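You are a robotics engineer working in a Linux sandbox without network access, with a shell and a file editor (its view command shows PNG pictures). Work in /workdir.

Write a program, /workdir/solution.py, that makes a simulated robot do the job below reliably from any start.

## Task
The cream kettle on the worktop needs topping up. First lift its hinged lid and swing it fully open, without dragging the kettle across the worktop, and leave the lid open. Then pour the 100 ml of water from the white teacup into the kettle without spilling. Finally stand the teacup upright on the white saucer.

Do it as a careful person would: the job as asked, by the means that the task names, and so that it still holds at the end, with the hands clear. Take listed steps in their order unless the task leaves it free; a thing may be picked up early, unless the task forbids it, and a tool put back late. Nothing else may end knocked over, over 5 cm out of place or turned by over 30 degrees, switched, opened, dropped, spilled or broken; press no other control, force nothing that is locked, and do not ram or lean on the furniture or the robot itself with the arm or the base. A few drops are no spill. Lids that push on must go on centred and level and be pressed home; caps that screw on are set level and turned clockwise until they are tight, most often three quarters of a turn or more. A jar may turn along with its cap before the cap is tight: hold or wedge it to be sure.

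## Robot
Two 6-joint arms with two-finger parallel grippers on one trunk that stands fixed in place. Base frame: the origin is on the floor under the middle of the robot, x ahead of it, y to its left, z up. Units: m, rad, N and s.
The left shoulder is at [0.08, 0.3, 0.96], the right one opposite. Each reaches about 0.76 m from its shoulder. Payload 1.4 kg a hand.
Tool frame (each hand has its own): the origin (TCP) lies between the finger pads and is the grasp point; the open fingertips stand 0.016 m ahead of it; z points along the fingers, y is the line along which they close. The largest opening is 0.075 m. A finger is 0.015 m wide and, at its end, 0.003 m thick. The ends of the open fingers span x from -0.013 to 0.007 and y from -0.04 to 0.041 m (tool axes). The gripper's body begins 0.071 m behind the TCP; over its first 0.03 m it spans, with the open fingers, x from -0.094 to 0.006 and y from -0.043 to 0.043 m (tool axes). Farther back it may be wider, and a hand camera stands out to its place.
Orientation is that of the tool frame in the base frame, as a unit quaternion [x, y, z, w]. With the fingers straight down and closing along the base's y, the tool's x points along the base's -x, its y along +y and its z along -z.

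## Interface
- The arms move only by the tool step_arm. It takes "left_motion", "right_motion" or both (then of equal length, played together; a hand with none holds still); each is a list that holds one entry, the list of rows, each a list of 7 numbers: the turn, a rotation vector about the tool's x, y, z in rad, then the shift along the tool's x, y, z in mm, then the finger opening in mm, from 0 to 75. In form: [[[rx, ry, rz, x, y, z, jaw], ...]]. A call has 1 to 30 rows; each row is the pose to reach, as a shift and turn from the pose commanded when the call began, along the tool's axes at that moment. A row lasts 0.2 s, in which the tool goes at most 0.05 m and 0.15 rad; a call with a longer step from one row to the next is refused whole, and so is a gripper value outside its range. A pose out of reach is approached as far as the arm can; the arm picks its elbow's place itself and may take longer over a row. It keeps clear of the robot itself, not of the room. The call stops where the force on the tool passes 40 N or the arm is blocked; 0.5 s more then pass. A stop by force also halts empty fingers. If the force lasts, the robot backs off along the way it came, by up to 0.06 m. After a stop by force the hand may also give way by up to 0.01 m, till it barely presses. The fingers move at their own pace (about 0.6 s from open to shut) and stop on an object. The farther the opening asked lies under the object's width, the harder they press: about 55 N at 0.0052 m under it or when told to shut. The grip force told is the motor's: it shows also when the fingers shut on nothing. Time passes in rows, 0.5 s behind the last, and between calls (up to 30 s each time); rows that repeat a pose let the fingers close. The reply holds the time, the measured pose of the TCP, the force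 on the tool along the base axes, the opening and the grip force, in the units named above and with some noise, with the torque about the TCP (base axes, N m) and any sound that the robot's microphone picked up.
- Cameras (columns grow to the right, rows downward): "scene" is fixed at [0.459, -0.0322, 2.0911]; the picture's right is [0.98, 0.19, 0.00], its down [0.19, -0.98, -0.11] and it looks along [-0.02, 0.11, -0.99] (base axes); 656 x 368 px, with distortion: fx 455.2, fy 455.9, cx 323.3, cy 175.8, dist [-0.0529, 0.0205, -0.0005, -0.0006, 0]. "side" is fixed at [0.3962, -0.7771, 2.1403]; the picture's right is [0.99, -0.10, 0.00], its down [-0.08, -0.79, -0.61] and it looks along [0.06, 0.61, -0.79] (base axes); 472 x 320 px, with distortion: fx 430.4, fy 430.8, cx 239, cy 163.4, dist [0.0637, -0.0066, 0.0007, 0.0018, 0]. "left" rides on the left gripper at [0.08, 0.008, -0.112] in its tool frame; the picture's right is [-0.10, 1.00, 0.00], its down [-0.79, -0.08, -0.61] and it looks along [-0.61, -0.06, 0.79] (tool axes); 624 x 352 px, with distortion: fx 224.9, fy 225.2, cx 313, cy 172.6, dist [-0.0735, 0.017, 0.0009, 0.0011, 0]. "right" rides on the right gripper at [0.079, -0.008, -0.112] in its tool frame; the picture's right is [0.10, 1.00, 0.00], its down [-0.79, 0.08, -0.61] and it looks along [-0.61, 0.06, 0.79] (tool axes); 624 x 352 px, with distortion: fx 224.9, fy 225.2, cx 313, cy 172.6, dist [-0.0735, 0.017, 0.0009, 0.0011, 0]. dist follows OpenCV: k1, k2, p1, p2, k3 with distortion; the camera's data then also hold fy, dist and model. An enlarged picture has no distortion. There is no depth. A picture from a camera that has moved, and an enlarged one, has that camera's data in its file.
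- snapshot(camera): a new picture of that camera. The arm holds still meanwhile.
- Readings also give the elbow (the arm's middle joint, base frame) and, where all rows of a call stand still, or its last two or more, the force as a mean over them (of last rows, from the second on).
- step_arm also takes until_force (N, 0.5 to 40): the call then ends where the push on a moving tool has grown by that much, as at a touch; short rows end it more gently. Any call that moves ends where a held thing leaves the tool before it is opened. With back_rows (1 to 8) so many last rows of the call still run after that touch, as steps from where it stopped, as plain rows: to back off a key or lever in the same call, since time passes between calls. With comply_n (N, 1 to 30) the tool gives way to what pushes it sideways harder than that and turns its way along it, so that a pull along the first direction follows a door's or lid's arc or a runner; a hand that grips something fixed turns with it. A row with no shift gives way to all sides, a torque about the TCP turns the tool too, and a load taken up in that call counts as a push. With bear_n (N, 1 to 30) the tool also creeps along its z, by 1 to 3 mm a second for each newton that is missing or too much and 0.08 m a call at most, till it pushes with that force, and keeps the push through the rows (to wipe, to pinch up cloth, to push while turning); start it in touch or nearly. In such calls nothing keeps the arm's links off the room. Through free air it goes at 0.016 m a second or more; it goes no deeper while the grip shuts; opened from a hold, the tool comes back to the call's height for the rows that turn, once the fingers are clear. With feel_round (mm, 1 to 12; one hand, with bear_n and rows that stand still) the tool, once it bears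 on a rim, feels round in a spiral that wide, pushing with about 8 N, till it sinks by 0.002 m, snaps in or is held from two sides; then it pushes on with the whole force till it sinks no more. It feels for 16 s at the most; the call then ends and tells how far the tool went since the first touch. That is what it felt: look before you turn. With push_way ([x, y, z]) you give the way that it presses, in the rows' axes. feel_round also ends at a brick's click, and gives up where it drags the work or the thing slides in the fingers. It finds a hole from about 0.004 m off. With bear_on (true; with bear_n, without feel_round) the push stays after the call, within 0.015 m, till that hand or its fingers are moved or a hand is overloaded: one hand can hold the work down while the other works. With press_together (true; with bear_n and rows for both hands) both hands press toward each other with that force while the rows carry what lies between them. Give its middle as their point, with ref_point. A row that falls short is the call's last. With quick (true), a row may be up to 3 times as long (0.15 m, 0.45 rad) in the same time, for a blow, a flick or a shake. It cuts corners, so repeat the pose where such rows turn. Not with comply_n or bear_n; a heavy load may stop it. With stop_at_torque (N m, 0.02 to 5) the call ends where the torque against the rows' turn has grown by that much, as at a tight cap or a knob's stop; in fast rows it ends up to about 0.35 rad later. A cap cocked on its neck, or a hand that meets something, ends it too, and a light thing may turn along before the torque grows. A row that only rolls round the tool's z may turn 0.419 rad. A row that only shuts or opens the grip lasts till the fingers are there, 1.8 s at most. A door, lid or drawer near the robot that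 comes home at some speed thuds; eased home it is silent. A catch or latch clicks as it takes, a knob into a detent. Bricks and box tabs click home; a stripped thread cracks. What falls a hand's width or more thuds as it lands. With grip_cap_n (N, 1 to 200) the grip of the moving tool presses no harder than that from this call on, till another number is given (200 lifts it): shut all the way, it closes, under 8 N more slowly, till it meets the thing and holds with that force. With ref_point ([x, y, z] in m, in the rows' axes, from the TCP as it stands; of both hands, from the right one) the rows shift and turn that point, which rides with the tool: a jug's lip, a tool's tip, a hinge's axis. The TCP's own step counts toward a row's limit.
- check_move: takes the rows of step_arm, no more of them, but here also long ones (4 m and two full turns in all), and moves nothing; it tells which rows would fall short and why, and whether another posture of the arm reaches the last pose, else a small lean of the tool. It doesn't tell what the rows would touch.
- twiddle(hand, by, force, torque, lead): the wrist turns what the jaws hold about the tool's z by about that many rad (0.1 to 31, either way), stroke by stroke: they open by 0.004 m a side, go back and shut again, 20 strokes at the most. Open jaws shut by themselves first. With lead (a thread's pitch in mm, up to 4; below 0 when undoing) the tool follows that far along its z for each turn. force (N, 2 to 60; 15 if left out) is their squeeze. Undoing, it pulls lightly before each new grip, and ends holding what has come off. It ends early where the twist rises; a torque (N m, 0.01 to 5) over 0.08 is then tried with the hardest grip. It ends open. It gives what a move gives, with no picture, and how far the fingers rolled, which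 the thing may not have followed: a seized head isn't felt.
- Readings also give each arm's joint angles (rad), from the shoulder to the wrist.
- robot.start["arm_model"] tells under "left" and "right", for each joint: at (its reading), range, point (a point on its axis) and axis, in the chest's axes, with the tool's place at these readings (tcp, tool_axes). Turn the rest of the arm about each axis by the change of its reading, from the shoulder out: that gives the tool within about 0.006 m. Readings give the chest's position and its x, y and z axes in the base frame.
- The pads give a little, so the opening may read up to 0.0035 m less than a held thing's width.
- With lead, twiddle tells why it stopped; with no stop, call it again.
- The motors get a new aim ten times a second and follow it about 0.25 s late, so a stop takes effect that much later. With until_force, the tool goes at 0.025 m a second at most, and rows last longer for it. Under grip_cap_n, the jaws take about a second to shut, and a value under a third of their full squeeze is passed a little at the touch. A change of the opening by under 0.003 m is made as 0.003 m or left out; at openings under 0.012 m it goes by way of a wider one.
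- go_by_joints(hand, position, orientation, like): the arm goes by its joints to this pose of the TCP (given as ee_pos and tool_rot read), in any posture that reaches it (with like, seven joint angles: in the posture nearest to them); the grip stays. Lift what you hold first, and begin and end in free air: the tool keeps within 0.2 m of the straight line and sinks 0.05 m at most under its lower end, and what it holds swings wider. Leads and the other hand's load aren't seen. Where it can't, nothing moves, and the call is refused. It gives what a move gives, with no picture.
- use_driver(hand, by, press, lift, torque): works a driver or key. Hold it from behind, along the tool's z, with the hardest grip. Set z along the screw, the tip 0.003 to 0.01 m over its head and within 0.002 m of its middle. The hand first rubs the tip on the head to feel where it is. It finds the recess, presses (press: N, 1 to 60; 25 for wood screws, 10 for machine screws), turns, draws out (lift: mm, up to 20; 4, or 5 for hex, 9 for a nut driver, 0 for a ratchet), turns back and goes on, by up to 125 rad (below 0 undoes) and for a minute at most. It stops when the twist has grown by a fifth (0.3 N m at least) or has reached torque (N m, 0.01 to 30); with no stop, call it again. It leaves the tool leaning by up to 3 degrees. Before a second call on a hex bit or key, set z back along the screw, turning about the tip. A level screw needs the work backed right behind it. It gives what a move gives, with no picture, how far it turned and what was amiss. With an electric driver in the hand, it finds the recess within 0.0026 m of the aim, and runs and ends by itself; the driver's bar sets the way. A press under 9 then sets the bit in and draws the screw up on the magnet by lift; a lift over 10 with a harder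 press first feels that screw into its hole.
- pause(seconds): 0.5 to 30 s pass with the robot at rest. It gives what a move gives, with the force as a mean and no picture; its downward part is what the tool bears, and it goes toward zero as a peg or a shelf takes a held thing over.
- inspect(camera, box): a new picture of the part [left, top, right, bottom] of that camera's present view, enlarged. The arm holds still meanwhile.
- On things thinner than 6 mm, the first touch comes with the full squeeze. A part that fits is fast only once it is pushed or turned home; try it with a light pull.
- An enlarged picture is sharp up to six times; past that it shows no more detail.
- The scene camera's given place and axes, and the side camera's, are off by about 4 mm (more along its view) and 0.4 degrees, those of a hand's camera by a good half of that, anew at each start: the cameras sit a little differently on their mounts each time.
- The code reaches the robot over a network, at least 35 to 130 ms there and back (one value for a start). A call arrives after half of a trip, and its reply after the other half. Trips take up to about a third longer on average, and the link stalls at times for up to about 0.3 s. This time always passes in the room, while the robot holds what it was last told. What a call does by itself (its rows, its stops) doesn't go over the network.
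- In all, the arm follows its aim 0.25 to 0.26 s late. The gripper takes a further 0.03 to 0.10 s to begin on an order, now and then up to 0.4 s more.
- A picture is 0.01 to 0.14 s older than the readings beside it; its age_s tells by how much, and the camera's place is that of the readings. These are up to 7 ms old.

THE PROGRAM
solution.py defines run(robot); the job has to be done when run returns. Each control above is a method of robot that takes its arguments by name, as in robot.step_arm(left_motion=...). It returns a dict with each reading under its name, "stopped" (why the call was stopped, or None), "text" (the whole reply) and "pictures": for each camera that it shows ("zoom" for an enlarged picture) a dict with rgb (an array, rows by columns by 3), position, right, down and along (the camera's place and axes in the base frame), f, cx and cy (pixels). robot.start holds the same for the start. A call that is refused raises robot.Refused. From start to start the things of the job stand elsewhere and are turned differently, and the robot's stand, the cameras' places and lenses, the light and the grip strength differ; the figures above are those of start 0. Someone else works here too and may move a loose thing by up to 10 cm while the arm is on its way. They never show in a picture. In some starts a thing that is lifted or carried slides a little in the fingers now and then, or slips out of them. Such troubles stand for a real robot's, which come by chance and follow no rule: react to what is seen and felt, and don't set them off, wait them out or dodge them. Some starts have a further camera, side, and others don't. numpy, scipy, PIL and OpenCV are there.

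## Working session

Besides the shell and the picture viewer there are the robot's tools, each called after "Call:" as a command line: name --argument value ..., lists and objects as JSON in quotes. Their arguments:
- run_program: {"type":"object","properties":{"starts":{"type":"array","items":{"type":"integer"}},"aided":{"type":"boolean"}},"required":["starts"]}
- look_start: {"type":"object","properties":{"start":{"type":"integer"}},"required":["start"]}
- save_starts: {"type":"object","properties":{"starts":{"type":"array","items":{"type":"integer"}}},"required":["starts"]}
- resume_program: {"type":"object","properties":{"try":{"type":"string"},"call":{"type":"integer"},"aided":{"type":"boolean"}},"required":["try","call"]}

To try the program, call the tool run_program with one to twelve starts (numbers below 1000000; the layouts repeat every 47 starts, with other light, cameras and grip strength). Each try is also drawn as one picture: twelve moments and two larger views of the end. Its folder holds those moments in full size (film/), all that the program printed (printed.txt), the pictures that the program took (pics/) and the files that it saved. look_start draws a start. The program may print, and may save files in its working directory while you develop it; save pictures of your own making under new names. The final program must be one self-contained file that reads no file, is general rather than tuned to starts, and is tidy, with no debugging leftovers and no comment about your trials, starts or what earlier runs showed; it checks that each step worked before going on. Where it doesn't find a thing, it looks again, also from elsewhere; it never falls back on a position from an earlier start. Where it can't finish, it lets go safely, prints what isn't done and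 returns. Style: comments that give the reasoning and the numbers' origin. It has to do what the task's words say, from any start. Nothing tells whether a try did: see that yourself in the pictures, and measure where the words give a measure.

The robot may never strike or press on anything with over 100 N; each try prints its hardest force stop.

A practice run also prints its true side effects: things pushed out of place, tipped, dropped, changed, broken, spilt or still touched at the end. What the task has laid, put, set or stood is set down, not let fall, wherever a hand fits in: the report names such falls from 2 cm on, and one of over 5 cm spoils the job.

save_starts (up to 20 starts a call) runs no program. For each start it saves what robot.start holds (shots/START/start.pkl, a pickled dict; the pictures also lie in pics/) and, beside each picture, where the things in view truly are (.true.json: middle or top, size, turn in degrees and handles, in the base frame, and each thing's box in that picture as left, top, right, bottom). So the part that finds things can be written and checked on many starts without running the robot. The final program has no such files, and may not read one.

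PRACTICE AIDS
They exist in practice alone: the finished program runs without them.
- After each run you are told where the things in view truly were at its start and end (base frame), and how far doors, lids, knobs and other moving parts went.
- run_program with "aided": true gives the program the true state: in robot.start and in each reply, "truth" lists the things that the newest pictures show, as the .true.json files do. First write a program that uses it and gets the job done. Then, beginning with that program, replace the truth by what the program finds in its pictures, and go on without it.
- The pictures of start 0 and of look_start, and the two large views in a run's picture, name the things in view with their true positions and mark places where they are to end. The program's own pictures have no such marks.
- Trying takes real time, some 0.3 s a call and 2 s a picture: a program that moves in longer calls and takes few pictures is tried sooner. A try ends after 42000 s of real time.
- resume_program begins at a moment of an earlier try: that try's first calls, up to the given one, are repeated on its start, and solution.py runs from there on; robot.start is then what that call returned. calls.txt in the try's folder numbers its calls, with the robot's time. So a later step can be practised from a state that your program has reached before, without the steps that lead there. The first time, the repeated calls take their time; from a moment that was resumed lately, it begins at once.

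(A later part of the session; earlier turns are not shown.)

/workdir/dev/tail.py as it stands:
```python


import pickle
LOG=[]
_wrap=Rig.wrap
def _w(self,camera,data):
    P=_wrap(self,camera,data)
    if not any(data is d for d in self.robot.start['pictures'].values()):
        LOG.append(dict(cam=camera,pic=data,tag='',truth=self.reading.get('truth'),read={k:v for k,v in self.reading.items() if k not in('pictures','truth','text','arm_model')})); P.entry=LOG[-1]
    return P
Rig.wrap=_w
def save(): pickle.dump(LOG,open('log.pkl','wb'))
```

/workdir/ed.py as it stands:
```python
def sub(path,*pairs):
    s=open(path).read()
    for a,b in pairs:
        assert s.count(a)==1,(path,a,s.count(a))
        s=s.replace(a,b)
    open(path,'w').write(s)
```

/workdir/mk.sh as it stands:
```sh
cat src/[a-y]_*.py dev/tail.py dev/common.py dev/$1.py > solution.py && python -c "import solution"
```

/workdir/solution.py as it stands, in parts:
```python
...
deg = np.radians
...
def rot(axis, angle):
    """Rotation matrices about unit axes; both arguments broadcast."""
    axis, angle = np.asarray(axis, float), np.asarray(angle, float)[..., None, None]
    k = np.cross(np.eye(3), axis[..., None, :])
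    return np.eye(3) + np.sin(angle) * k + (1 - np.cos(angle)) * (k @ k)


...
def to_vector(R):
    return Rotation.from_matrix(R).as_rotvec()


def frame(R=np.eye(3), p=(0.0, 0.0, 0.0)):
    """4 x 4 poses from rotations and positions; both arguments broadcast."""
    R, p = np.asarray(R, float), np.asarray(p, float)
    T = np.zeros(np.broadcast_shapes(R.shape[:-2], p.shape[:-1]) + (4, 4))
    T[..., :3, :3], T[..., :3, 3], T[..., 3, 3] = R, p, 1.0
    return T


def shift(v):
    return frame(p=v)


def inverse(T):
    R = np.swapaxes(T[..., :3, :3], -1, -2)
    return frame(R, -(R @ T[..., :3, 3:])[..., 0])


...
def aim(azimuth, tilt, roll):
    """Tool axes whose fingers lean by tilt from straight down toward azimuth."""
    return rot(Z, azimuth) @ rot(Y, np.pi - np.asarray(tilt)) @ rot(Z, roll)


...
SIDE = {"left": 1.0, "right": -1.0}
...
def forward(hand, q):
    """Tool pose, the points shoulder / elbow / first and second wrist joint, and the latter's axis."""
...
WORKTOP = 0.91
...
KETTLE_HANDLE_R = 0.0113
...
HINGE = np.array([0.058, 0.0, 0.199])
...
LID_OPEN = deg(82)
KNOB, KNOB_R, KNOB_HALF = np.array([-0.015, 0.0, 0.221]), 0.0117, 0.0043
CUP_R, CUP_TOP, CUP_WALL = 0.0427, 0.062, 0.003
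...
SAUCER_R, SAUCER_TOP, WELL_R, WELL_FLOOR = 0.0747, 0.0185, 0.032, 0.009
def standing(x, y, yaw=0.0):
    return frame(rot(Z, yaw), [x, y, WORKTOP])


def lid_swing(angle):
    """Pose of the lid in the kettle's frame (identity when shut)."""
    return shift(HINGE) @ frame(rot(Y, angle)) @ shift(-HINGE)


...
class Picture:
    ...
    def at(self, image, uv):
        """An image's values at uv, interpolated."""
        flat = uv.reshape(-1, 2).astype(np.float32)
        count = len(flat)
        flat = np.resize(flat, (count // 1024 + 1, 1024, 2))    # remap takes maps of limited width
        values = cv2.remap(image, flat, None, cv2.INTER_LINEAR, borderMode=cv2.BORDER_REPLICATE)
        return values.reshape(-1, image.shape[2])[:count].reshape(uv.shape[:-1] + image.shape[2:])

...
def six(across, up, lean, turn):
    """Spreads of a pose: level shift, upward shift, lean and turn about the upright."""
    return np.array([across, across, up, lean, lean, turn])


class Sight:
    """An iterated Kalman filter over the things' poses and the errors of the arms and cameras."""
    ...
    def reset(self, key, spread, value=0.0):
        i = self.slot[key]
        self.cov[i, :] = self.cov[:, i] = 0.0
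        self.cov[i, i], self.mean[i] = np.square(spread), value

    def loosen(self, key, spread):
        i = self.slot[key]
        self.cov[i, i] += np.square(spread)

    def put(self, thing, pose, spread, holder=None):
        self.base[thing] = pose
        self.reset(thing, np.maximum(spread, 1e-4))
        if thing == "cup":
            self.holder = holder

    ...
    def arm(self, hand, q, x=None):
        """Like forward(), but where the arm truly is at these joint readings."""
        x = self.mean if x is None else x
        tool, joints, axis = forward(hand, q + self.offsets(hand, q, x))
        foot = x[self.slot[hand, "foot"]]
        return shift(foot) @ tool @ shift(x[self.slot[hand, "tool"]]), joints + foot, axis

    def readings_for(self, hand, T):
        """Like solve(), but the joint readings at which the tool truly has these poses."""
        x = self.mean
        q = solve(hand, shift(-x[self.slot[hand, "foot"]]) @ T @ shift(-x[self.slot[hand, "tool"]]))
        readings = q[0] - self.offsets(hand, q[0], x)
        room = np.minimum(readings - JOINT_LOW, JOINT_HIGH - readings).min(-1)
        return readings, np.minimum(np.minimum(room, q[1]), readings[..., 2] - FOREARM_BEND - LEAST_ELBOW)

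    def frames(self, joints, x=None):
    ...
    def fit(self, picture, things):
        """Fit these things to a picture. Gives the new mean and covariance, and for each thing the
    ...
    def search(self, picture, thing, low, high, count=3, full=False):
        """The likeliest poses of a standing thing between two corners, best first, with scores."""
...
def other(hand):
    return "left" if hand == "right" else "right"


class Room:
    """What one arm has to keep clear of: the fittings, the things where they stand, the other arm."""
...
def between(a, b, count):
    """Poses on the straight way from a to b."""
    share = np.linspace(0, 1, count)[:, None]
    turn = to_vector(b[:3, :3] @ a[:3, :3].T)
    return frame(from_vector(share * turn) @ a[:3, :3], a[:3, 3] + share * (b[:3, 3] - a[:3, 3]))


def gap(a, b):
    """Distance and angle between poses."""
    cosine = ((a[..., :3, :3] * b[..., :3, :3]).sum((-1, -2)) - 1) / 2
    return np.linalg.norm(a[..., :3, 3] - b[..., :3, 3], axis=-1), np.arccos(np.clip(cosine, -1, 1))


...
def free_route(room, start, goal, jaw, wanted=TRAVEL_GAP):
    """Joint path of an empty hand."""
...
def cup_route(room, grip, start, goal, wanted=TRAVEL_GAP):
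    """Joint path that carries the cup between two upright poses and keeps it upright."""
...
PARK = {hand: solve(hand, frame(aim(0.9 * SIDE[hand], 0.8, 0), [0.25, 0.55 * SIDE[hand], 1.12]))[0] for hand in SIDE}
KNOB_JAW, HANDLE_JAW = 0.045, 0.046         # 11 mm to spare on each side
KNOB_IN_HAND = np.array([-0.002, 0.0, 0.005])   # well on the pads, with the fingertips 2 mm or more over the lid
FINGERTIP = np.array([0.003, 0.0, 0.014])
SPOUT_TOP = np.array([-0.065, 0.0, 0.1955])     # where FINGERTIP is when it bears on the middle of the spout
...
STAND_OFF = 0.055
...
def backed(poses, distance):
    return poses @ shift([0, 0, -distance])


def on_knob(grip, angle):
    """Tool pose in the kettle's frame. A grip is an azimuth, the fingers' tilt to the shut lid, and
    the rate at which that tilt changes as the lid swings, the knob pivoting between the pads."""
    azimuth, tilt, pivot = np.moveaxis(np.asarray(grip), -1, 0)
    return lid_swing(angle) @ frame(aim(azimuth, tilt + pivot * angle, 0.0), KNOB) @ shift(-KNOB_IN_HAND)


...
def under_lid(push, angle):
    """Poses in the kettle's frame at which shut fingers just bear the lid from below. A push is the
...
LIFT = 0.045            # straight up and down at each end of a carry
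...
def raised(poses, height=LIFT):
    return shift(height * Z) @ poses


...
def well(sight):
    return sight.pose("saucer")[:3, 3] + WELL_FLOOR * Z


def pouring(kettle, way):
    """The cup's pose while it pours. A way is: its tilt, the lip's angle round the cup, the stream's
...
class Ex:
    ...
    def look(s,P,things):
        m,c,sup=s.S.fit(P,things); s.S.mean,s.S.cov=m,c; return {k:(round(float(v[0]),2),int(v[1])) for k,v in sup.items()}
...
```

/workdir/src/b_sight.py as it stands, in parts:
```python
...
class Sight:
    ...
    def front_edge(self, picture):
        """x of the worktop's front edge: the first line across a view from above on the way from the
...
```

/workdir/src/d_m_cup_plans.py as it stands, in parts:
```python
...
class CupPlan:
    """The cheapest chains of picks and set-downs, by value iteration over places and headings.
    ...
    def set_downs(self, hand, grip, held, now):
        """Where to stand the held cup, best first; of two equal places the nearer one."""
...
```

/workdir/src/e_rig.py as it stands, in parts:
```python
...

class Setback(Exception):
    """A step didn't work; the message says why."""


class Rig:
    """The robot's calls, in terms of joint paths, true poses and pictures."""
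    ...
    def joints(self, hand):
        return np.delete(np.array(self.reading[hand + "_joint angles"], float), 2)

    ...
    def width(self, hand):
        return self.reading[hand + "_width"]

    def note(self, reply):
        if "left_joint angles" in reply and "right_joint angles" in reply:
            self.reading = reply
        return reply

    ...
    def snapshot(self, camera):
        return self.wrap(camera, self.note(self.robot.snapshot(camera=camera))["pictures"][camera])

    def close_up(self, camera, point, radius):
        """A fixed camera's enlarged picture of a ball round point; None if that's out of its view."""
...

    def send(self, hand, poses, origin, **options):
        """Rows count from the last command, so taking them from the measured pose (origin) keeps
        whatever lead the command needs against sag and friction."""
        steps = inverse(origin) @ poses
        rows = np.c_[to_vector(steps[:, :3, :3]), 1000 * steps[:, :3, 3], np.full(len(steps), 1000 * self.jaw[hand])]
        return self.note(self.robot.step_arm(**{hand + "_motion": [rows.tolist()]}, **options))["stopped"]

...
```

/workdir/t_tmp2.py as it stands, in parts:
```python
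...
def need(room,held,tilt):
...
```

```bash
cd /workdir && python - <<'EOF'
from ed import sub
s=open('src/e_rig.py').read()
s=s[:s.index('    def send(')]+'''    def send(self, moves, **options):
        """moves gives each hand's poses and the pose from which they count. Rows count from the last
        command, so counting from the measured pose keeps the lead that sag and friction need."""
        for hand, (poses, origin) in moves.items():
            steps = inverse(origin) @ poses
            jaw = np.full(len(steps), 1000 * self.jaw[hand])
            options[hand + "_motion"] = [np.c_[to_vector(steps[:, :3, :3]), 1000 * steps[:, :3, 3], jaw].tolist()]
        stopped = self.note(self.robot.step_arm(**options))["stopped"]
        if stopped:
            raise Setback("the arm stopped (%s)" % stopped)

    def follow(self, hand, path, speed=0.2, spin=0.6, start=None):
        """Run along a joint path from start, or from where the arm is, easing in and out."""
        path = np.r_[[self.joints(hand) if start is None else start], path]
        poses = forward(hand, path)[0]
        distance, angle = gap(poses[:-1], poses[1:])
        clock = np.r_[0, np.cumsum(np.maximum(distance / speed, angle / spin) + 1e-6)]
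        # Rows last 0.2 s; the pace rises over the first three of a call and falls over its last three.
        calls = int(clock[-1] / 0.2 / 26) + 1
        count = int(np.ceil(clock[-1] / calls / 0.2)) + 3
        pace = np.minimum(np.minimum(np.arange(1, count + 1), np.arange(count, 0, -1)), 4.0)
        origin = poses[0]
        for call in range(calls):
            times = (call + np.cumsum(pace) / pace.sum()) * clock[-1] / calls
            rows = forward(hand, np.stack([np.interp(times, clock, joint) for joint in path.T], -1))[0]
            self.send({hand: (rows, origin)})
            origin = rows[-1]

    def readings(self, hand, poses):
        q, space = self.sight.readings_for(hand, poses)
        if space.min() < -0.3:
            raise Setback("the %s arm can't reach that far" % hand)
        return q

    def glide(self, hand, pose, speed=0.06, spin=0.35):
        """Go straight to a true tool pose."""
        self.follow(hand, self.readings(hand, between(self.tool(hand), pose, 12)[1:]), speed, spin)

    def settle(self, hand, pose, within=0.0015, tries=4):
        """Friction leaves the tool some millimetres short; ask for the rest until it is there."""
        for _ in range(tries):
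            distance, angle = gap(self.tool(hand), pose)
            if distance < within and angle < deg(2):
                break
            self.glide(hand, pose)

    def lead(self, hand, force, at=None):
        """How far the joints' command has to lead for the hand to exert a force through the point at.
        Leading in the joints, unlike along the force, adds no sideways push and no twist."""
        q = self.joints(hand)
        tool, nudged = forward(hand, q)[0], forward(hand, q + 1e-6 * np.eye(6))[0]
        slopes = np.c_[nudged[:, :3, 3] - tool[:3, 3], to_vector(nudged[:, :3, :3] @ tool[:3, :3].T)] / 1e-6
        torque = np.zeros(3) if at is None else np.cross(at - self.tool(hand)[:3, 3], force)
        return slopes @ np.r_[force, torque] / JOINT_STIFFNESS

    def lean(self, hand, force):
        self.follow(hand, np.linspace(0, 1, 8)[1:, None] * self.lead(hand, force) + self.joints(hand), 0.05, 0.3)

    def set_jaw(self, hand, jaw):
        if jaw != self.jaw[hand]:
            self.jaw[hand] = jaw
            self.send({hand: (np.tile(np.eye(4), (6, 1, 1)), np.eye(4))})
'''
s=s.replace('''class Setback(''','''# N m for 1 rad, from how far each joint gave way under the forces that the robot reported.
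JOINT_STIFFNESS = np.array([80.0, 80.0, 80.0, 10.0, 10.0, 10.0])


class Setback(''')
open('src/e_rig.py','w').write(s)

open('src/f_scout.py','w').write('''

# ---------------------------------------------------------------------------- finding and reaching

WORK_AREA = (0.33, -0.58), (0.84, 0.56)     # the part of the worktop that the arms can serve
HEIGHT = {"kettle": 0.2, "cup": CUP_TOP, "saucer": SAUCER_TOP}
EXTENT = {"kettle": 0.17, "cup": 0.09, "saucer": 0.11}
# Least share of a thing's outline that has to lie on edges; white on white shows weaker ones.
SUPPORT = {"kettle": 0.42, "lid": 0.4, "cup": 0.3, "saucer": 0.3}
LEAST_OUTLINE = 60      # pixels


class Scout(Rig):
    """Finds the things, keeps checking on them, and brings a hand to them."""

    def __init__(self, robot):
        super().__init__(robot)
        self.edge = None
        self.way_out = dict.fromkeys(SIDE)      # opening, shift and force that free a hand from its work

    def room(self, hand):
        return Room(self.sight, hand, self.edge, self.joints(other(hand)), self.jaw[other(hand)])

    # ---- looking

    def accept(self, picture, thing, others=()):
        """Take a picture into the estimate if it shows thing where that is believed to be. Gives None
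        if too little of it is in view to tell. The other things help where they fit, too."""
        things = [thing] + [t for t in others if t != thing]
        while True:
            mean, cov, support = self.sight.fit(picture, things)
            misfits = [t for t in things[1:] if support[t][1] >= LEAST_OUTLINE and support[t][0] < SUPPORT[t]]
            share, length = support[thing]
            if not misfits and (share >= SUPPORT[thing] or len(things) == 1):
                break
            things = [t for t in things if t not in misfits] if misfits else [thing]
        if length < LEAST_OUTLINE:
            return None
        if share >= SUPPORT[thing]:
            self.sight.mean, self.sight.cov = mean, cov
        return share >= SUPPORT[thing]

    def close_ups(self, thing):
        for camera in self.fixed_cameras:
            picture = self.close_up(camera, self.sight.pose(thing)[:3, 3] + HEIGHT[thing] / 2 * Z, EXTENT[thing])
            if picture:
                yield picture

    def confirm(self, thing, fresh=False):
        """Whether the fixed cameras' enlarged pictures show a standing thing where it is believed to be."""
        seen = False
        for picture in self.close_ups(thing):
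            if fresh and not seen:
                # The cup's handle is too small to make out in a whole picture.
                spot = self.sight.pose(thing)[:2, 3]
                pose = self.sight.search(picture, thing, spot - 0.02, spot + 0.02, count=1)[0][1]
                self.sight.put(thing, pose, six(0.008, 0, 0, 0.1))
            verdict = self.accept(picture, thing)
            if verdict is False and not seen:
                return False
            seen = seen or bool(verdict)
        return seen

    def overviews(self):
        """Whole pictures: of the fixed cameras, then of each free hand from over the worktop's front."""
        for camera in self.fixed_cameras * 2:
            yield self.snapshot(camera)
        for hand, side in SIDE.items():
            if hand != self.sight.holder:
                for azimuth in (0.3, -0.6):
                    self.follow(hand, np.linspace(self.joints(hand), self.readings(hand, frame(
                        aim(azimuth * side, 1.1, 0), [0.3, 0.33 * side, 1.24])), 20))
                    picture = self.snapshot(hand)
                    self.follow(hand, np.linspace(self.joints(hand), PARK[hand], 20))
                    yield picture

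    def find(self, thing, full=False):
        """Make sure where a standing thing is, and search for it if it isn't where it was."""
        if thing in self.sight.base:
            self.sight.loosen(thing, six(0.002, 0, 0, 0.03))
            if self.confirm(thing):
                return
        for picture in self.overviews():
            for _, pose in self.sight.search(picture, thing, *WORK_AREA, full=full):
                self.sight.put(thing, pose, six(0.03 if picture.camera in SIDE else 0.01, 0, 0, 0.1))
                if self.confirm(thing, fresh=True) or (picture.camera in SIDE and self.accept(picture, thing)):
                    return
        raise Setback("the %s wasn't found" % thing)

    def watch(self, hand, thing, needed=True):
        """Correct the estimate by the hand's own view of the thing that it is coming to."""
        self.sight.loosen(thing, six(0.0015, 0, 0, 0.02))
        verdict = self.accept(self.snapshot(hand), thing, self.sight.base)
        if verdict is False or (needed and not verdict):
            raise Setback("the %s isn't where it was" % thing)

    # ---- moving

    def route(self, hand, goal):
        """Joint path to a tool pose, with the cup if the hand holds it."""
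        if self.sight.holder == hand:
            held = self.sight.pose("cup")
            path = cup_route(self.room(hand), held, self.tool(hand) @ held, goal @ held)
        else:
            path = free_route(self.room(hand), self.joints(hand), self.readings(hand, goal), self.jaw[hand])
        if path is None:
            raise Setback("the %s arm found no free way" % hand)
        return path

    def travel(self, hand, goal, look):
        """Go to the pose that goal() gives, with a look from a hand's breadth away and one on arrival."""
        # Water sloshes little at 0.1 m/s.
        pace = (0.1, 0.35) if self.sight.holder == hand else (0.18, 0.6)
        for short in (0.22, 0.09):
            path = self.route(hand, goal())
            far = np.flatnonzero(gap(self.sight.arm(hand, path)[0], goal())[0] > short)
            if len(far) > 3:
                self.follow(hand, path[:far[-1] + 1], *pace)
                look(False)
        self.follow(hand, self.route(hand, goal()), 0.08, 0.35)
        look(True)
        self.settle(hand, goal(), within=0.004)

    def reach(self, hand, thing, start, goal, jaw):
        """Bring the hand by way of start to goal, both in the thing's frame."""
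        self.set_jaw(hand, jaw)
        self.travel(hand, lambda: self.sight.pose(thing) @ start, lambda needed: self.watch(hand, thing, needed))
        self.way_out[hand] = (jaw, self.sight.pose(thing)[:3, :3] @ (start - goal)[:3, 3], None)
        for pose in between(start, goal, 8)[[2, 5]]:
            self.settle(hand, self.sight.pose(thing) @ pose, within=0.003, tries=2)
            self.watch(hand, thing)
        self.settle(hand, self.sight.pose(thing) @ goal, tries=5)
        if gap(self.tool(hand), self.sight.pose(thing) @ goal)[0] > 0.006:
            raise Setback("the %s hand didn't get to the %s" % (hand, thing))

    def leave(self, hand):
        """Let go, and back off the way that the hand came."""
        if self.way_out[hand]:
            (jaw, way, force), self.way_out[hand] = self.way_out[hand], None
            if force is not None:
                self.lean(hand, force)
            self.set_jaw(hand, jaw)
            self.settle(hand, shift(way) @ self.tool(hand), within=0.01, tries=2)

    def park(self, hand):
        self.leave(hand)
        if np.abs(self.joints(hand) - PARK[hand]).max() > 0.25:
            self.follow(hand, self.route(hand, self.sight.arm(hand, PARK[hand])[0]))

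    # ---- getting started

    def survey(self):
        """Clear the cameras' view, find everything, and let each hand learn its errors from the kettle."""
        if self.edge is None:
            for hand in SIDE:
                if self.tool(hand)[2, 3] < WORKTOP + 0.09:
                    self.glide(hand, shift([-0.02, 0, 0.1]) @ self.tool(hand), speed=0.15)
                self.follow(hand, np.linspace(self.joints(hand), PARK[hand], 20))
        for thing in ("kettle", "saucer", "cup"):
            self.find(thing, full=thing == "cup")
        edges = (self.sight.front_edge(self.snapshot(camera)) for camera in self.fixed_cameras)
        self.edge = next((edge for edge in edges if edge is not None), None)
        if self.edge is None:
            raise Setback("the worktop's edge wasn't found")
        for hand, side in SIDE.items():
            # From two sides, and twice as far off as an uncorrected hand may be wrong.
            for axes, place in ((aim(-0.5 * side, 0.8, -0.6 * side), [-0.16, 0.1 * side, 0.29]),
                                (aim(-0.5 * side, 0.6, 0), [-0.2, 0.22 * side, 0.21])):
                self.follow(hand, self.route(hand, frame(axes, self.sight.pose("kettle")[:3, 3] + place)))
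                self.watch(hand, "kettle")
            self.park(hand)
''')

open('src/g_job.py','w').write('''

# ---------------------------------------------------------------------------- the job

PULLS = (5.0, 7.0, 9.5, 12.0, 15.0, 19.0, 24.0)    # on the knob, each about a quarter more than the last
CUP_WEIGHT = 1.8        # between empty and full, by how far the arm sags


class Job(Scout):

    def __init__(self, robot):
        super().__init__(robot)
        self.grip = self.taken_from = None      # how and where the held cup was picked up
        self.fit_to_pour = self.poured = False
        self.pours = (None, None)               # a pose of the kettle, and each grip's cost of pouring there

    # ---- the lid

    def lid_is_open(self):
        """Whether enlarged pictures show the lid standing at its stop; the estimate follows the answer."""
        self.sight.reset("lid", deg(2), LID_OPEN)
        self.sight.loosen("kettle", six(0.003, 0, 0, 0.04))
        found = np.array([self.sight.fit(picture, ["kettle"])[2]["lid"] for picture in self.close_ups("kettle")])
        is_open = len(found) > 0 and found[:, 0] @ found[:, 1] > SUPPORT["lid"] * max(found[:, 1].sum(), LEAST_OUTLINE)
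        self.sight.reset("lid", deg(1.5), LID_OPEN if is_open else deg(1.5))
        return is_open

    def steady(self, hand, kind, jaw, pose, start):
        """Take hold of the kettle's handle, or bear on its spout."""
        if kind == "handle":
            self.reach(hand, "kettle", start, pose, jaw)
            self.set_jaw(hand, 0.0)
            if abs(self.width(hand) - 2 * KETTLE_HANDLE_R) > 0.007:
                raise Setback("the fingers missed the kettle's handle")
        else:
            self.reach(hand, "kettle", start, raised(pose, 0.004), jaw)
            self.way_out[hand] = self.way_out[hand][:2] + (4.0 * Z,)
            self.lean(hand, -4.0 * Z)
            if (self.tool(hand) @ np.r_[FINGERTIP, 1])[2] < WORKTOP + SPOUT_TOP[2] - 0.01:
                raise Setback("the fingers slid off the spout")

    def check_knob(self, hand):
        if abs(self.width(hand) - 2 * KNOB_R) > 0.007:
            raise Setback("the knob isn't in the fingers")

    def unlatch(self, hand, hold):
        """Pull ever harder, and press with the other hand meanwhile, until the knob stays up. The soft
        arm stores the pull like a spring, so each is brief and taken back before the lid can fly far."""
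        kettle, height = self.sight.pose("kettle"), self.tool(hand)[2, 3]
        self.lean(hand, 2.0 * Z)
        for force in PULLS:
            # Leaning toward the spout takes off some of the tipping that a hand at the handle can't.
            forward_share = 0.0 if hold == "spout" else 0.15
            leads = {hand: self.lead(hand, (force - 2.0) * (Z - forward_share * kettle[:3, 0]))}
            if hold == "spout":
                leads[other(hand)] = self.lead(other(hand), -0.6 * force * Z)
            elif hold == "handle":
                leads[other(hand)] = self.lead(other(hand), -0.8 * force * Z, kettle[:3, 3])
            count = int(max(np.abs(lead).sum() for lead in leads.values()) / 0.14) + 1
            ramp = np.linspace(0, 1, count + 1)[1:]
            shapes = {hand: np.r_[0, ramp, 1, 1 - ramp, 0], other(hand): np.r_[ramp, 1, 1, 1, 1 - ramp]}
            self.send({h: (forward(h, self.joints(h) + shapes[h][:, None] * lead)[0], forward(h, self.joints(h))[0])
                       for h, lead in leads.items()})
            self.check_knob(hand)
            # Pads and links give under 3 mm while the catch holds.
            if self.tool(hand)[2, 3] - height > 0.005:
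                return self.lean(hand, -2.0 * Z)
        raise Setback("the lid's catch didn't give")

    def swing(self, hand, poses, start, end, measured):
        """Take the lid from the angle start to end with the tool poses that poses(angle) gives in the
        kettle's frame. The arm trails by a few degrees, so it goes on until measured() is there."""
        kettle, before = self.sight.pose("kettle"), -np.inf
        for aim_at in end + deg([3, 6, 9, 12]):
            path = self.readings(hand, kettle @ np.array([poses(a) for a in np.linspace(start, aim_at, 16)]))
            self.follow(hand, path[1:], 0.03, 0.35, start=path[0])
            start, angle = aim_at, measured()
            if angle > end or angle < before + deg(1):
                break
            before = angle
        self.sight.reset("lid", deg(2), min(angle, LID_OPEN))

    def knob_angle(self, hand):
        knob = (inverse(self.sight.pose("kettle")) @ self.tool(hand) @ np.r_[KNOB_IN_HAND, 1])[:3]
        return np.diff([np.arctan2(p[2], -p[0]) for p in (KNOB - HINGE, knob - HINGE)])[0]

    def push_lid(self, hand, push):
        """Take the lid over from the other hand and push it on to its stop."""
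        start = self.sight.lid - deg(4)
        self.reach(hand, "kettle", backed(under_lid(push, start), STAND_OFF), under_lid(push, start), 0.0)
        self.park(other(hand))
        angles = np.linspace(start, LID_OPEN + deg(12), 60)
        places = (self.sight.pose("kettle") @ np.array([under_lid(push, a) for a in angles]))[:, :3, 3]
        self.swing(hand, lambda a: under_lid(push, a), start, LID_OPEN,
                   lambda: angles[np.linalg.norm(places - self.tool(hand)[:3, 3], axis=1).argmin()])
        self.way_out[hand] = (0.0, 0.01 * Z - 0.045 * self.sight.pose("kettle")[:3, 0], None)

    def open_lid(self):
        if self.lid_is_open():
            return
        self.find("kettle")
        plan = plan_lid(self.sight, self.edge) or plan_lid(self.sight, self.edge, steadied=False)
        if not plan:
            raise Setback("no arm can swing the lid where the kettle stands")
        hand, grip = plan["hand"], plan["grip"]
        if plan["hold"]:
            self.steady(other(hand), *plan["hold"])
        shut = self.sight.lid
        pose = on_knob(grip, shut)
        self.reach(hand, "kettle", raised(backed(pose, STAND_OFF), 0.008), pose, KNOB_JAW)
        self.set_jaw(hand, 0.0)
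        self.check_knob(hand)
        self.unlatch(hand, plan["hold"] and plan["hold"][0])
        self.swing(hand, lambda a: on_knob(grip, a), shut, plan["reach"], lambda: self.knob_angle(hand))
        self.check_knob(hand)
        lid = self.sight.pose("kettle") @ lid_swing(self.sight.lid)
        self.way_out[hand] = (KNOB_JAW, 0.008 * lid[:3, 2] - STAND_OFF * self.tool(hand)[:3, 2], None)
        if plan["push"] is not None:
            self.leave(other(hand))
            self.push_lid(other(hand), plan["push"])
        self.clear_hands()
        if not self.lid_is_open():
            raise Setback("the lid didn't stay open")

    # ---- handling the cup

    def holds_cup(self):
        hand = self.sight.holder
        return hand is not None and self.width(hand) > self.grip.width[0]

    def cup(self):
        return self.sight.frames({hand: self.joints(hand) for hand in SIDE})["cup"]

    def watch_held(self, target=None, needed=False):
        """Measure how the cup sits in the fingers, where it may slide, and where the target is."""
        hand = self.sight.holder
        if not self.holds_cup():
            raise Setback("the cup slipped out of the fingers")
        # The load bends the wrist by up to 2 degrees more than its readings tell.
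        self.sight.loosen((hand, "play"), deg([0.1, 0.2, 0.3, 0.8, 0.3, 0.3]))
        picture = self.snapshot(hand)
        for slide in (1, 3, 6):
            self.sight.loosen("cup", slide * six(0.001, 0.001, 0.02, 0.02))
            if self.accept(picture, "cup") is not False:
                break
        else:
            raise Setback("the cup isn't seen in the fingers")
        if target:
            self.sight.loosen(target, six(0.0015, 0, 0, 0.02))
            verdict = self.accept(picture, target, self.sight.base)
            if verdict is False or (verdict is None and needed and not self.confirm(target)):
                raise Setback("the %s isn't where it was" % target)

    def take_cup(self, plan):
        if not plan.picks:
            raise Setback("no arm can take the cup where it stands")
        _, hand, kind, place, self.fit_to_pour = plan.picks[0]
        self.grip, turn = CUP_GRIPS[kind], frame(rot(Z, TURNS[place]))
        self.reach(hand, "cup", turn @ self.grip.start, turn @ self.grip.tool, self.grip.jaw)
        self.taken_from = self.sight.pose("cup")
        self.set_jaw(hand, 0.0)
        if not self.grip.width[0] < self.width(hand) < self.grip.width[1]:
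            raise Setback("the fingers missed the cup")
        self.sight.put("cup", inverse(self.tool(hand)) @ self.taken_from, six(0.002, 0.002, 0.03, 0.05), hand)
        self.lean(hand, CUP_WEIGHT * Z)
        for height in (0.02, LIFT):
            self.settle(hand, raised(self.taken_from, height) @ inverse(self.sight.pose("cup")), within=0.005, tries=2)
            self.watch_held()
        self.way_out[hand] = None

    def put_cup(self, plan):
        """Stand the held cup at the plan's best place."""
        hand = self.sight.holder
        stands = plan.set_downs(hand, self.grip, self.sight.pose("cup"), self.cup())
        if not len(stands):
            raise Setback("the %s arm has nowhere to put the cup" % hand)
        on_saucer = np.allclose(stands[0][:3, 3], well(self.sight), atol=0.005)
        target = "saucer" if on_saucer else None

        def tool_at(height):
            stand = frame(stands[0][:3, :3], well(self.sight)) if on_saucer else stands[0]
            return raised(stand, height) @ inverse(self.sight.pose("cup"))

        self.travel(hand, lambda: tool_at(LIFT), lambda needed: self.watch_held(target, needed))
        self.settle(hand, tool_at(0.018), within=0.003)
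        self.watch_held(target)
        self.settle(hand, tool_at(0.005), within=0.002)
        self.lower_and_release(hand, tool_at(0.0)[2, 3])

    def lower_and_release(self, hand, height):
        """Hand the weight over in small steps until the cup sinks no more. The force reading is too
        rough to feel it; in free air a step sinks the hand by 3 mm or more."""
        for _ in range(10):
            before = self.tool(hand)[2, 3]
            self.lean(hand, -0.6 * Z)
            now = self.tool(hand)[2, 3]
            if before - now < 0.0012 and now < height + 0.006:
                break
        cup = self.cup()
        away = self.tool(hand)[:3, :3] @ (inverse(self.grip.tool) @ self.grip.start)[:3, 3]
        self.way_out[hand] = (self.grip.jaw, away + 0.005 * Z, None)
        foot = np.r_[cup[:2, 3], WORKTOP + WELL_FLOOR * (np.linalg.norm((cup[:3, 3] - well(self.sight))[:2]) < WELL_R)]
        self.sight.put("cup", frame(rot(Z, np.arctan2(cup[1, 0], cup[0, 0])), foot), six(0.004, 0, 0, 0.06))
        self.park(hand)

    # ---- pouring and serving

    def pour_costs(self):
        kettle = self.sight.pose("kettle")
        if self.pours[0] is None or np.dot(gap(kettle, self.pours[0]), [1, 0.1]) > 0.012:
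            costs = {}
            for hand in SIDE:
                room = Room(self.sight, hand, self.edge, PARK[other(hand)])
                room.poses.pop("cup", None)
                costs.update({(hand, k): plan_pour(room, inverse(grip.tool))[0] for k, grip in enumerate(POURING_GRIPS)})
            self.pours = (kettle, costs)
        return self.pours[1]

    def plan_pour(self, hand):
        ways = plan_pour(self.room(hand), self.sight.pose("cup"))[1]
        if ways is None:
            self.fit_to_pour = False
            raise Setback("the arm can't pour with the cup held like this")
        return ways

    def tip_cup(self):
        hand = self.sight.holder
        ways = self.plan_pour(hand)

        def tool_at(way):
            return pouring(self.sight.pose("kettle"), way) @ inverse(self.sight.pose("cup"))

        self.travel(hand, lambda: tool_at(ways[0]), lambda needed: self.watch_held("kettle", needed))
        self.watch_held("kettle", True)
        self.settle(hand, tool_at(ways[0]), within=0.004)
        path = self.readings(hand, tool_at(np.concatenate([np.linspace(a, b, 6)[1:] for a, b in zip(ways, ways[1:])])))
        upright = self.joints(hand)
        # In one brisk sweep: a thin, slow stream clings to the cup and runs off its foot.
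        self.follow(hand, path, speed=0.15, spin=0.6)
        self.watch_held()
        self.settle(hand, tool_at(ways[-1]), within=0.01, tries=2)
        self.note(self.robot.pause(seconds=2.0))
        self.poured = self.cup()[2, 2] < np.cos(deg(86))
        self.follow(hand, np.r_[path[-2::-1], [upright]], speed=0.1, spin=0.5)
        if not self.poured:
            raise Setback("the cup didn't tip far enough")

    def pour(self):
        for _ in range(5):
            if self.poured:
                return
            self.find("kettle")
            if not self.sight.holder:
                self.find("saucer")
                self.find("cup", full=True)
            plan = CupPlan(self.sight, self.edge, self.taken_from if self.sight.holder else self.cup(), self.pour_costs())
            if not self.sight.holder:
                self.take_cup(plan)
            if self.fit_to_pour:
                self.tip_cup()
            else:
                self.put_cup(plan)
        raise Setback("the cup didn't get into a grip to pour from")

    def serve(self):
        for _ in range(5):
            self.find("saucer")
            if not self.sight.holder:
                self.find("cup")
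                # The saucer's well leaves the cup's foot 10 mm of play.
                if np.linalg.norm((self.cup()[:3, 3] - well(self.sight))[:2]) < 0.012:
                    return
            plan = CupPlan(self.sight, self.edge, self.taken_from if self.sight.holder else self.cup())
            if not self.sight.holder:
                self.take_cup(plan)
            self.put_cup(plan)
        raise Setback("the cup didn't get onto the saucer")

    # ---- after a setback

    def clear_hands(self):
        """Free and park each hand that doesn't hold the cup."""
        hand = self.sight.holder
        if hand and not self.holds_cup():
            cup = self.cup()
            self.sight.put("cup", standing(*cup[:2, 3], np.arctan2(cup[1, 0], cup[0, 0])), six(0.01, 0, 0, 0.2))
            self.way_out[hand] = self.way_out[hand] or (self.grip.jaw, 0.02 * Z, None)
        # The hand on the knob goes first, while the other still steadies the kettle.
        free = sorted((hand for hand in SIDE if hand != self.sight.holder), key=lambda h: -self.tool(h)[2, 3])
        for hand in free:
            self.leave(hand)
        for hand in free if self.edge else ():
            self.park(hand)

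    def give_up(self):
        if self.holds_cup():
            self.put_cup(CupPlan(self.sight, self.edge, self.taken_from))
        self.clear_hands()


def attempt(robot, action):
    """Whether an action went through."""
    try:
        action()
        return True
    except (Setback, robot.Refused) as trouble:
        print("Setback:", trouble)
        return False


def run(robot):
    job = Job(robot)
    steps = [("finding the things", job.survey), ("opening the lid", job.open_lid),
             ("pouring the water", job.pour), ("standing the cup on the saucer", job.serve),
             ("leaving the lid open", job.open_lid)]
    for index, (_, step) in enumerate(steps):
        for _ in range(6):
            if attempt(robot, step):
                break
            attempt(robot, job.clear_hands)
        else:
            any(attempt(robot, job.give_up) for _ in range(3))
            print("Not done:", ", ".join(name for name, _ in steps[index:]))
            return
    print("Done: the lid is open, the water is in the kettle and the cup stands on the saucer.")
''')
open('dev/trace.py','w').write('''

import pickle,time
np.set_printoptions(precision=3,suppress=True,linewidth=170)
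LOG=[]; TR=open('trace.txt','w'); CALLS=[0]; DEPTH=[0]
def say(*a): print('%3d'%CALLS[0],' '*DEPTH[0],*a,file=TR,flush=True)
class Counting:
    def __init__(s,r): s.r=r; s.start=r.start; s.Refused=r.Refused
    def __getattr__(s,n):
        def f(**k):
            out=getattr(s.r,n)(**k); CALLS[0]+=1; s.last=out
            ex=[l for l in out['text'].split('\\n') if l and not l.startswith(('left_','right_','chest','stopped: None','time','taken'))] if n in('step_arm','pause') else []
            if ex: say('   !',ex)
            return out
        return f
_wrap=Rig.wrap
def _w(self,camera,data):
    P=_wrap(self,camera,data); P.idx=-1
    if not any(data is d for d in self.robot.start['pictures'].values()):
        P.idx=len(LOG); S=self.sight
        d=dict(data); d['rgb']=cv2.imencode('.png',np.asarray(data['rgb'],np.uint8))[1]
        LOG.append(dict(cam=camera,pic=d,tag='',truth=self.robot.last.get('truth'),joints=P.joints,jaws=P.jaws,state=(S.mean.copy(),S.cov.astype(np.float64),dict(S.base),S.holder,dict(S.seen_at))))
        P.truth=LOG[-1]['truth']
    return P
Rig.wrap=_w
_fit=Sight.fit
def _f(self,P,things):
    r=_fit(self,P,things); ex=''
    T={t['name']:t for t in getattr(P,'truth',None) or []}
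    if 'kettle lid' in T and 'kettle' in things: ex+=' LID %s %s'%(T['kettle lid']['now'],T['kettle lid']['pivot'])
    if 'teacup' in T and 'cup' in things:
        C=self.frames(P.joints,r[0])['cup']; ex+=' CUP err %s tilt %.0f/%s'%(np.round(1000*((C@[.013,0,.031,1])[:3]-T['teacup']['centre'])),np.degrees(np.arccos(min(C[2,2],1))),T['teacup']['tilt'])
    say('fit',P.idx,P.camera,' '.join('%s %.2f/%d'%(k,*v) for k,v in r[2].items())+ex); return r
Sight.fit=_f
def traced(cls,name,after=None):
    f=getattr(cls,name)
    def g(self,*a,**k):
        say(name,*[x for x in a if isinstance(x,str)]); DEPTH[0]+=1
        try:
            r=f(self,*a,**k)
            if after: say('=',after(self,r,*a))
            return r
        except Exception as e: say('RAISED',repr(e)); raise
        finally: DEPTH[0]-=1
    setattr(cls,name,g)
def _p(T): return '%s %.0f'%(T[:3,3],np.degrees(np.arctan2(T[1,0],T[0,0])))
traced(Scout,'find',lambda s,r,t:_p(s.sight.pose(t)))
traced(Scout,'reach',lambda s,r,h,t,a,g,j:np.round(1000*(inverse(s.sight.pose(t))@s.tool(h)-g)[:3,3],1))
traced(Job,'steady',lambda s,r,h,*a:((inverse(s.sight.pose('kettle'))@s.tool(h)@np.r_[FINGERTIP,1])[:3],s.width(h)))
traced(Job,'take_cup',lambda s,r,p:(p.picks[0],s.width(s.sight.holder),s.sight.mean[s.sight.slot['cup']]))
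traced(Job,'put_cup',lambda s,r,p:_p(s.cup()))
traced(Job,'lid_is_open',lambda s,r:r)
traced(Job,'swing',lambda s,r,h,p,a,b,m:np.degrees(m()))
for n in ('survey','open_lid','unlatch','push_lid','pour','tip_cup','serve','lower_and_release','clear_hands','give_up'): traced(Job,n)
_ck=Job.check_knob
def _c(s,h):
    say('knob w',s.width(h),'angle %.1f'%np.degrees(s.knob_angle(h)),(inverse(s.sight.pose('kettle'))@s.tool(h))[:3,3],(inverse(s.sight.pose('kettle'))@s.tool(other(h)))[:3,3])
    if 'truth' in s.robot.start and SPY: s.robot.snapshot(camera='scene'); T={t['name']:t for t in s.robot.last['truth']}; say('   true',[(T[n].get('now'),T[n].get('pivot'),T[n].get('tilt'),T[n].get('yaw')) for n in ('kettle lid','kettle') if n in T])
    _ck(s,h)
Job.check_knob=_c
_lean=Rig.lean
def _l(s,h,f): a=s.tool(h); _lean(s,h,f); say('lean',h,f,np.round(1000*(s.tool(h)-a)[:3,3],1))
Rig.lean=_l
_pl=plan_lid
def plan_lid(*a,**k):
    p=_pl(*a,**k); say('plan',p and ('%.1f'%p['worth'],p['hand'],p['grip']*[57.3,57.3,1],'%.0f'%np.degrees(p['reach']),p['hold'] and (p['hold'][0],p['hold'][2][:3,2]),p['push'])); return p
SPY=False
_run=run
def run(robot):
    try: _run(Counting(robot))
    finally: pickle.dump(LOG,open('log.pkl','wb'))
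''')
open('mk.sh','w').write('''cat src/[a-y]_*.py > solution.py; for f in "$@"; do cat dev/$f.py >> solution.py; done; python -c "import solution"
''')
EOF
echo "SPY=True" > dev/spy.py; sh mk.sh trace spy
```

```text
(no output)
```

Call:
run_program --starts '[33,1]' --aided true

```text
start 33: the program ran to its end; ended at 601 s after 387 calls; force stops 0; side effects: none; picture: runs/035_start33/film.png
truly, at the start (base frame, m): kettle lid middle [0.535, 0.001, 1.109], turned to -0.0 degrees (shut 0.0, open 82.0); teacup middle [0.469, 0.263, 0.941], turned -171.0 degrees; kettle middle [0.561, -0.009, 1.008], turned -21.0 degrees; saucer middle [0.519, -0.363, 0.92], turned 1.0 degrees; dishwasher start button middle [0.4, -0.17, 0.771], slid to -0.0 (shut 0.0, open 0.002); dishwasher power button middle [0.4, 0.17, 0.771], slid to -0.0 (shut 0.0, open 0.002); dishwasher program dial middle [0.391, 0.11, 0.777], turned to 0.0 degrees (shut 0.0, open 240.0); kettle switch middle [0.548, -0.108, 0.932], turned to -0.0 degrees (shut 0.0, open 14.0); top right waiters' station drawer middle [0.626, -0.472, 0.788], slid to 0.0 (shut 0.0, open 0.475); kettle base middle [0.728, -0.304, 0.921], turned -90.0 degrees; second right waiters' station drawer middle [0.626, -0.472, 0.642], slid to 0.0 (shut 0.0, open 0.475)
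truly, at the end (base frame, m): kettle lid middle [0.572, -0.025, 1.166], turned to 81.9 degrees (shut 0.0, open 82.0); teacup middle [0.472, 0.191, 0.941], turned -55.0 degrees; kettle middle [0.552, -0.016, 1.008], turned -26.0 degrees; saucer middle [0.519, -0.363, 0.92], turned 1.0 degrees
truly, parts that move: kettle lid turns from 0 (shut) to 82 (open) degrees: -0 at the start, -0 to 82 on the way, 81.9 at the end; dishwasher start button slides from 0 (shut) to 2 (open) mm: -0 at the start, -0 to -0 on the way, -0 at the end; dishwasher power button slides from 0 (shut) to 2 (open) mm: -0 at the start, -0 to -0 on the way, -0 at the end; dishwasher program dial turns from 0 (shut) to 240 (open) degrees: 0 at the start, 0 to 0 on the way, 0 at the end; kettle switch turns from 0 (shut) to 14 (open) degrees: -0 at the start, -0 to -0 on the way, 0 at the end; top right waiters' station drawer slides from 0 (shut) to 475 (open) mm: 0 at the start, 0 to 0 on the way, 0 at the end; second right waiters' station drawer slides from 0 (shut) to 475 (open) mm: 0 at the start, 0 to 0 on the way, 0 at the end; washing-up liquid's pump slides from 0 (shut) to 15 (open) mm: -0 at the start, -0 to -0 on the way, -0 at the end
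Setback: the arm stopped (stopped in row 12 (right hand): the held thing left the tool; the commanded pose is now the measured one)
Setback: the knob isn't in the fingers
Setback: the fingers missed the cup
Setback: the fingers missed the cup
Setback: the fingers missed the cup
Setback: the fingers missed the cup
Setback: the fingers missed the cup
Setback: the fingers missed the cup
Not done: pouring the water, standing the cup on the saucer, leaving the lid open

start 1: the program ran to its end; ended at 401 s after 258 calls; force stops 0; side effects: none; picture: runs/035_start1/film.png
truly, at the start (base frame, m): kettle lid middle [0.592, 0.009, 1.109], turned to -0.0 degrees (shut 0.0, open 82.0); teacup middle [0.538, 0.337, 0.941], turned -119.0 degrees; kettle middle [0.62, 0.014, 1.008], turned 11.0 degrees; saucer middle [0.465, -0.252, 0.92], turned 152.0 degrees; dishwasher power button middle [0.4, 0.27, 0.771], slid to -0.0 (shut 0.0, open 0.002); dishwasher program dial middle [0.391, 0.21, 0.777], turned to 0.0 degrees (shut 0.0, open 240.0); dishwasher start button middle [0.4, -0.07, 0.771], slid to -0.0 (shut 0.0, open 0.002); top right waiters' station drawer middle [0.626, -0.372, 0.788], slid to 0.0 (shut 0.0, open 0.475); kettle base middle [0.681, -0.252, 0.921], turned -90.0 degrees; second right waiters' station drawer middle [0.626, -0.372, 0.642], slid to 0.0 (shut 0.0, open 0.475); kettle switch middle [0.662, -0.076, 0.932], turned to -0.0 degrees (shut 0.0, open 14.0)
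truly, at the end (base frame, m): kettle lid middle [0.632, 0.041, 1.166], turned to 81.7 degrees (shut 0.0, open 82.0); teacup middle [0.457, -0.244, 0.947], turned 145.0 degrees; kettle middle [0.613, 0.032, 1.008], turned 25.0 degrees; saucer middle [0.464, -0.251, 0.92], turned 151.0 degrees; milk jug middle [0.551, -0.82, 0.96], turned -120.0 degrees; coffee machine pod lever middle [0.685, -0.6, 1.145], turned to -0.0 degrees (shut 0.0, open 95.0)
truly, parts that move: kettle lid turns from 0 (shut) to 82 (open) degrees: -0 at the start, -0 to 82 on the way, 81.7 at the end; dishwasher power button slides from 0 (shut) to 2 (open) mm: -0 at the start, -0 to -0 on the way, -0 at the end; dishwasher program dial turns from 0 (shut) to 240 (open) degrees: 0 at the start, 0 to 0 on the way, 0 at the end; dishwasher start button slides from 0 (shut) to 2 (open) mm: -0 at the start, -0 to -0 on the way, -0 at the end; top right waiters' station drawer slides from 0 (shut) to 475 (open) mm: 0 at the start, 0 to 0 on the way, 0 at the end; second right waiters' station drawer slides from 0 (shut) to 475 (open) mm: 0 at the start, 0 to 0 on the way, 0 at the end; kettle switch turns from 0 (shut) to 14 (open) degrees: -0 at the start, -0 to -0 on the way, 0 at the end; coffee machine pod lever turns from 0 (shut) to 95 (open) degrees: -0 at the start, -0 to -0 on the way, -0 at the end
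Setback: the arm stopped (stopped in row 10 (left hand): the held thing left the tool; the commanded pose is now the measured one)
Setback: the fingers missed the cup
Done: the lid is open, the water is in the kettle and the cup stands on the saucer.
```

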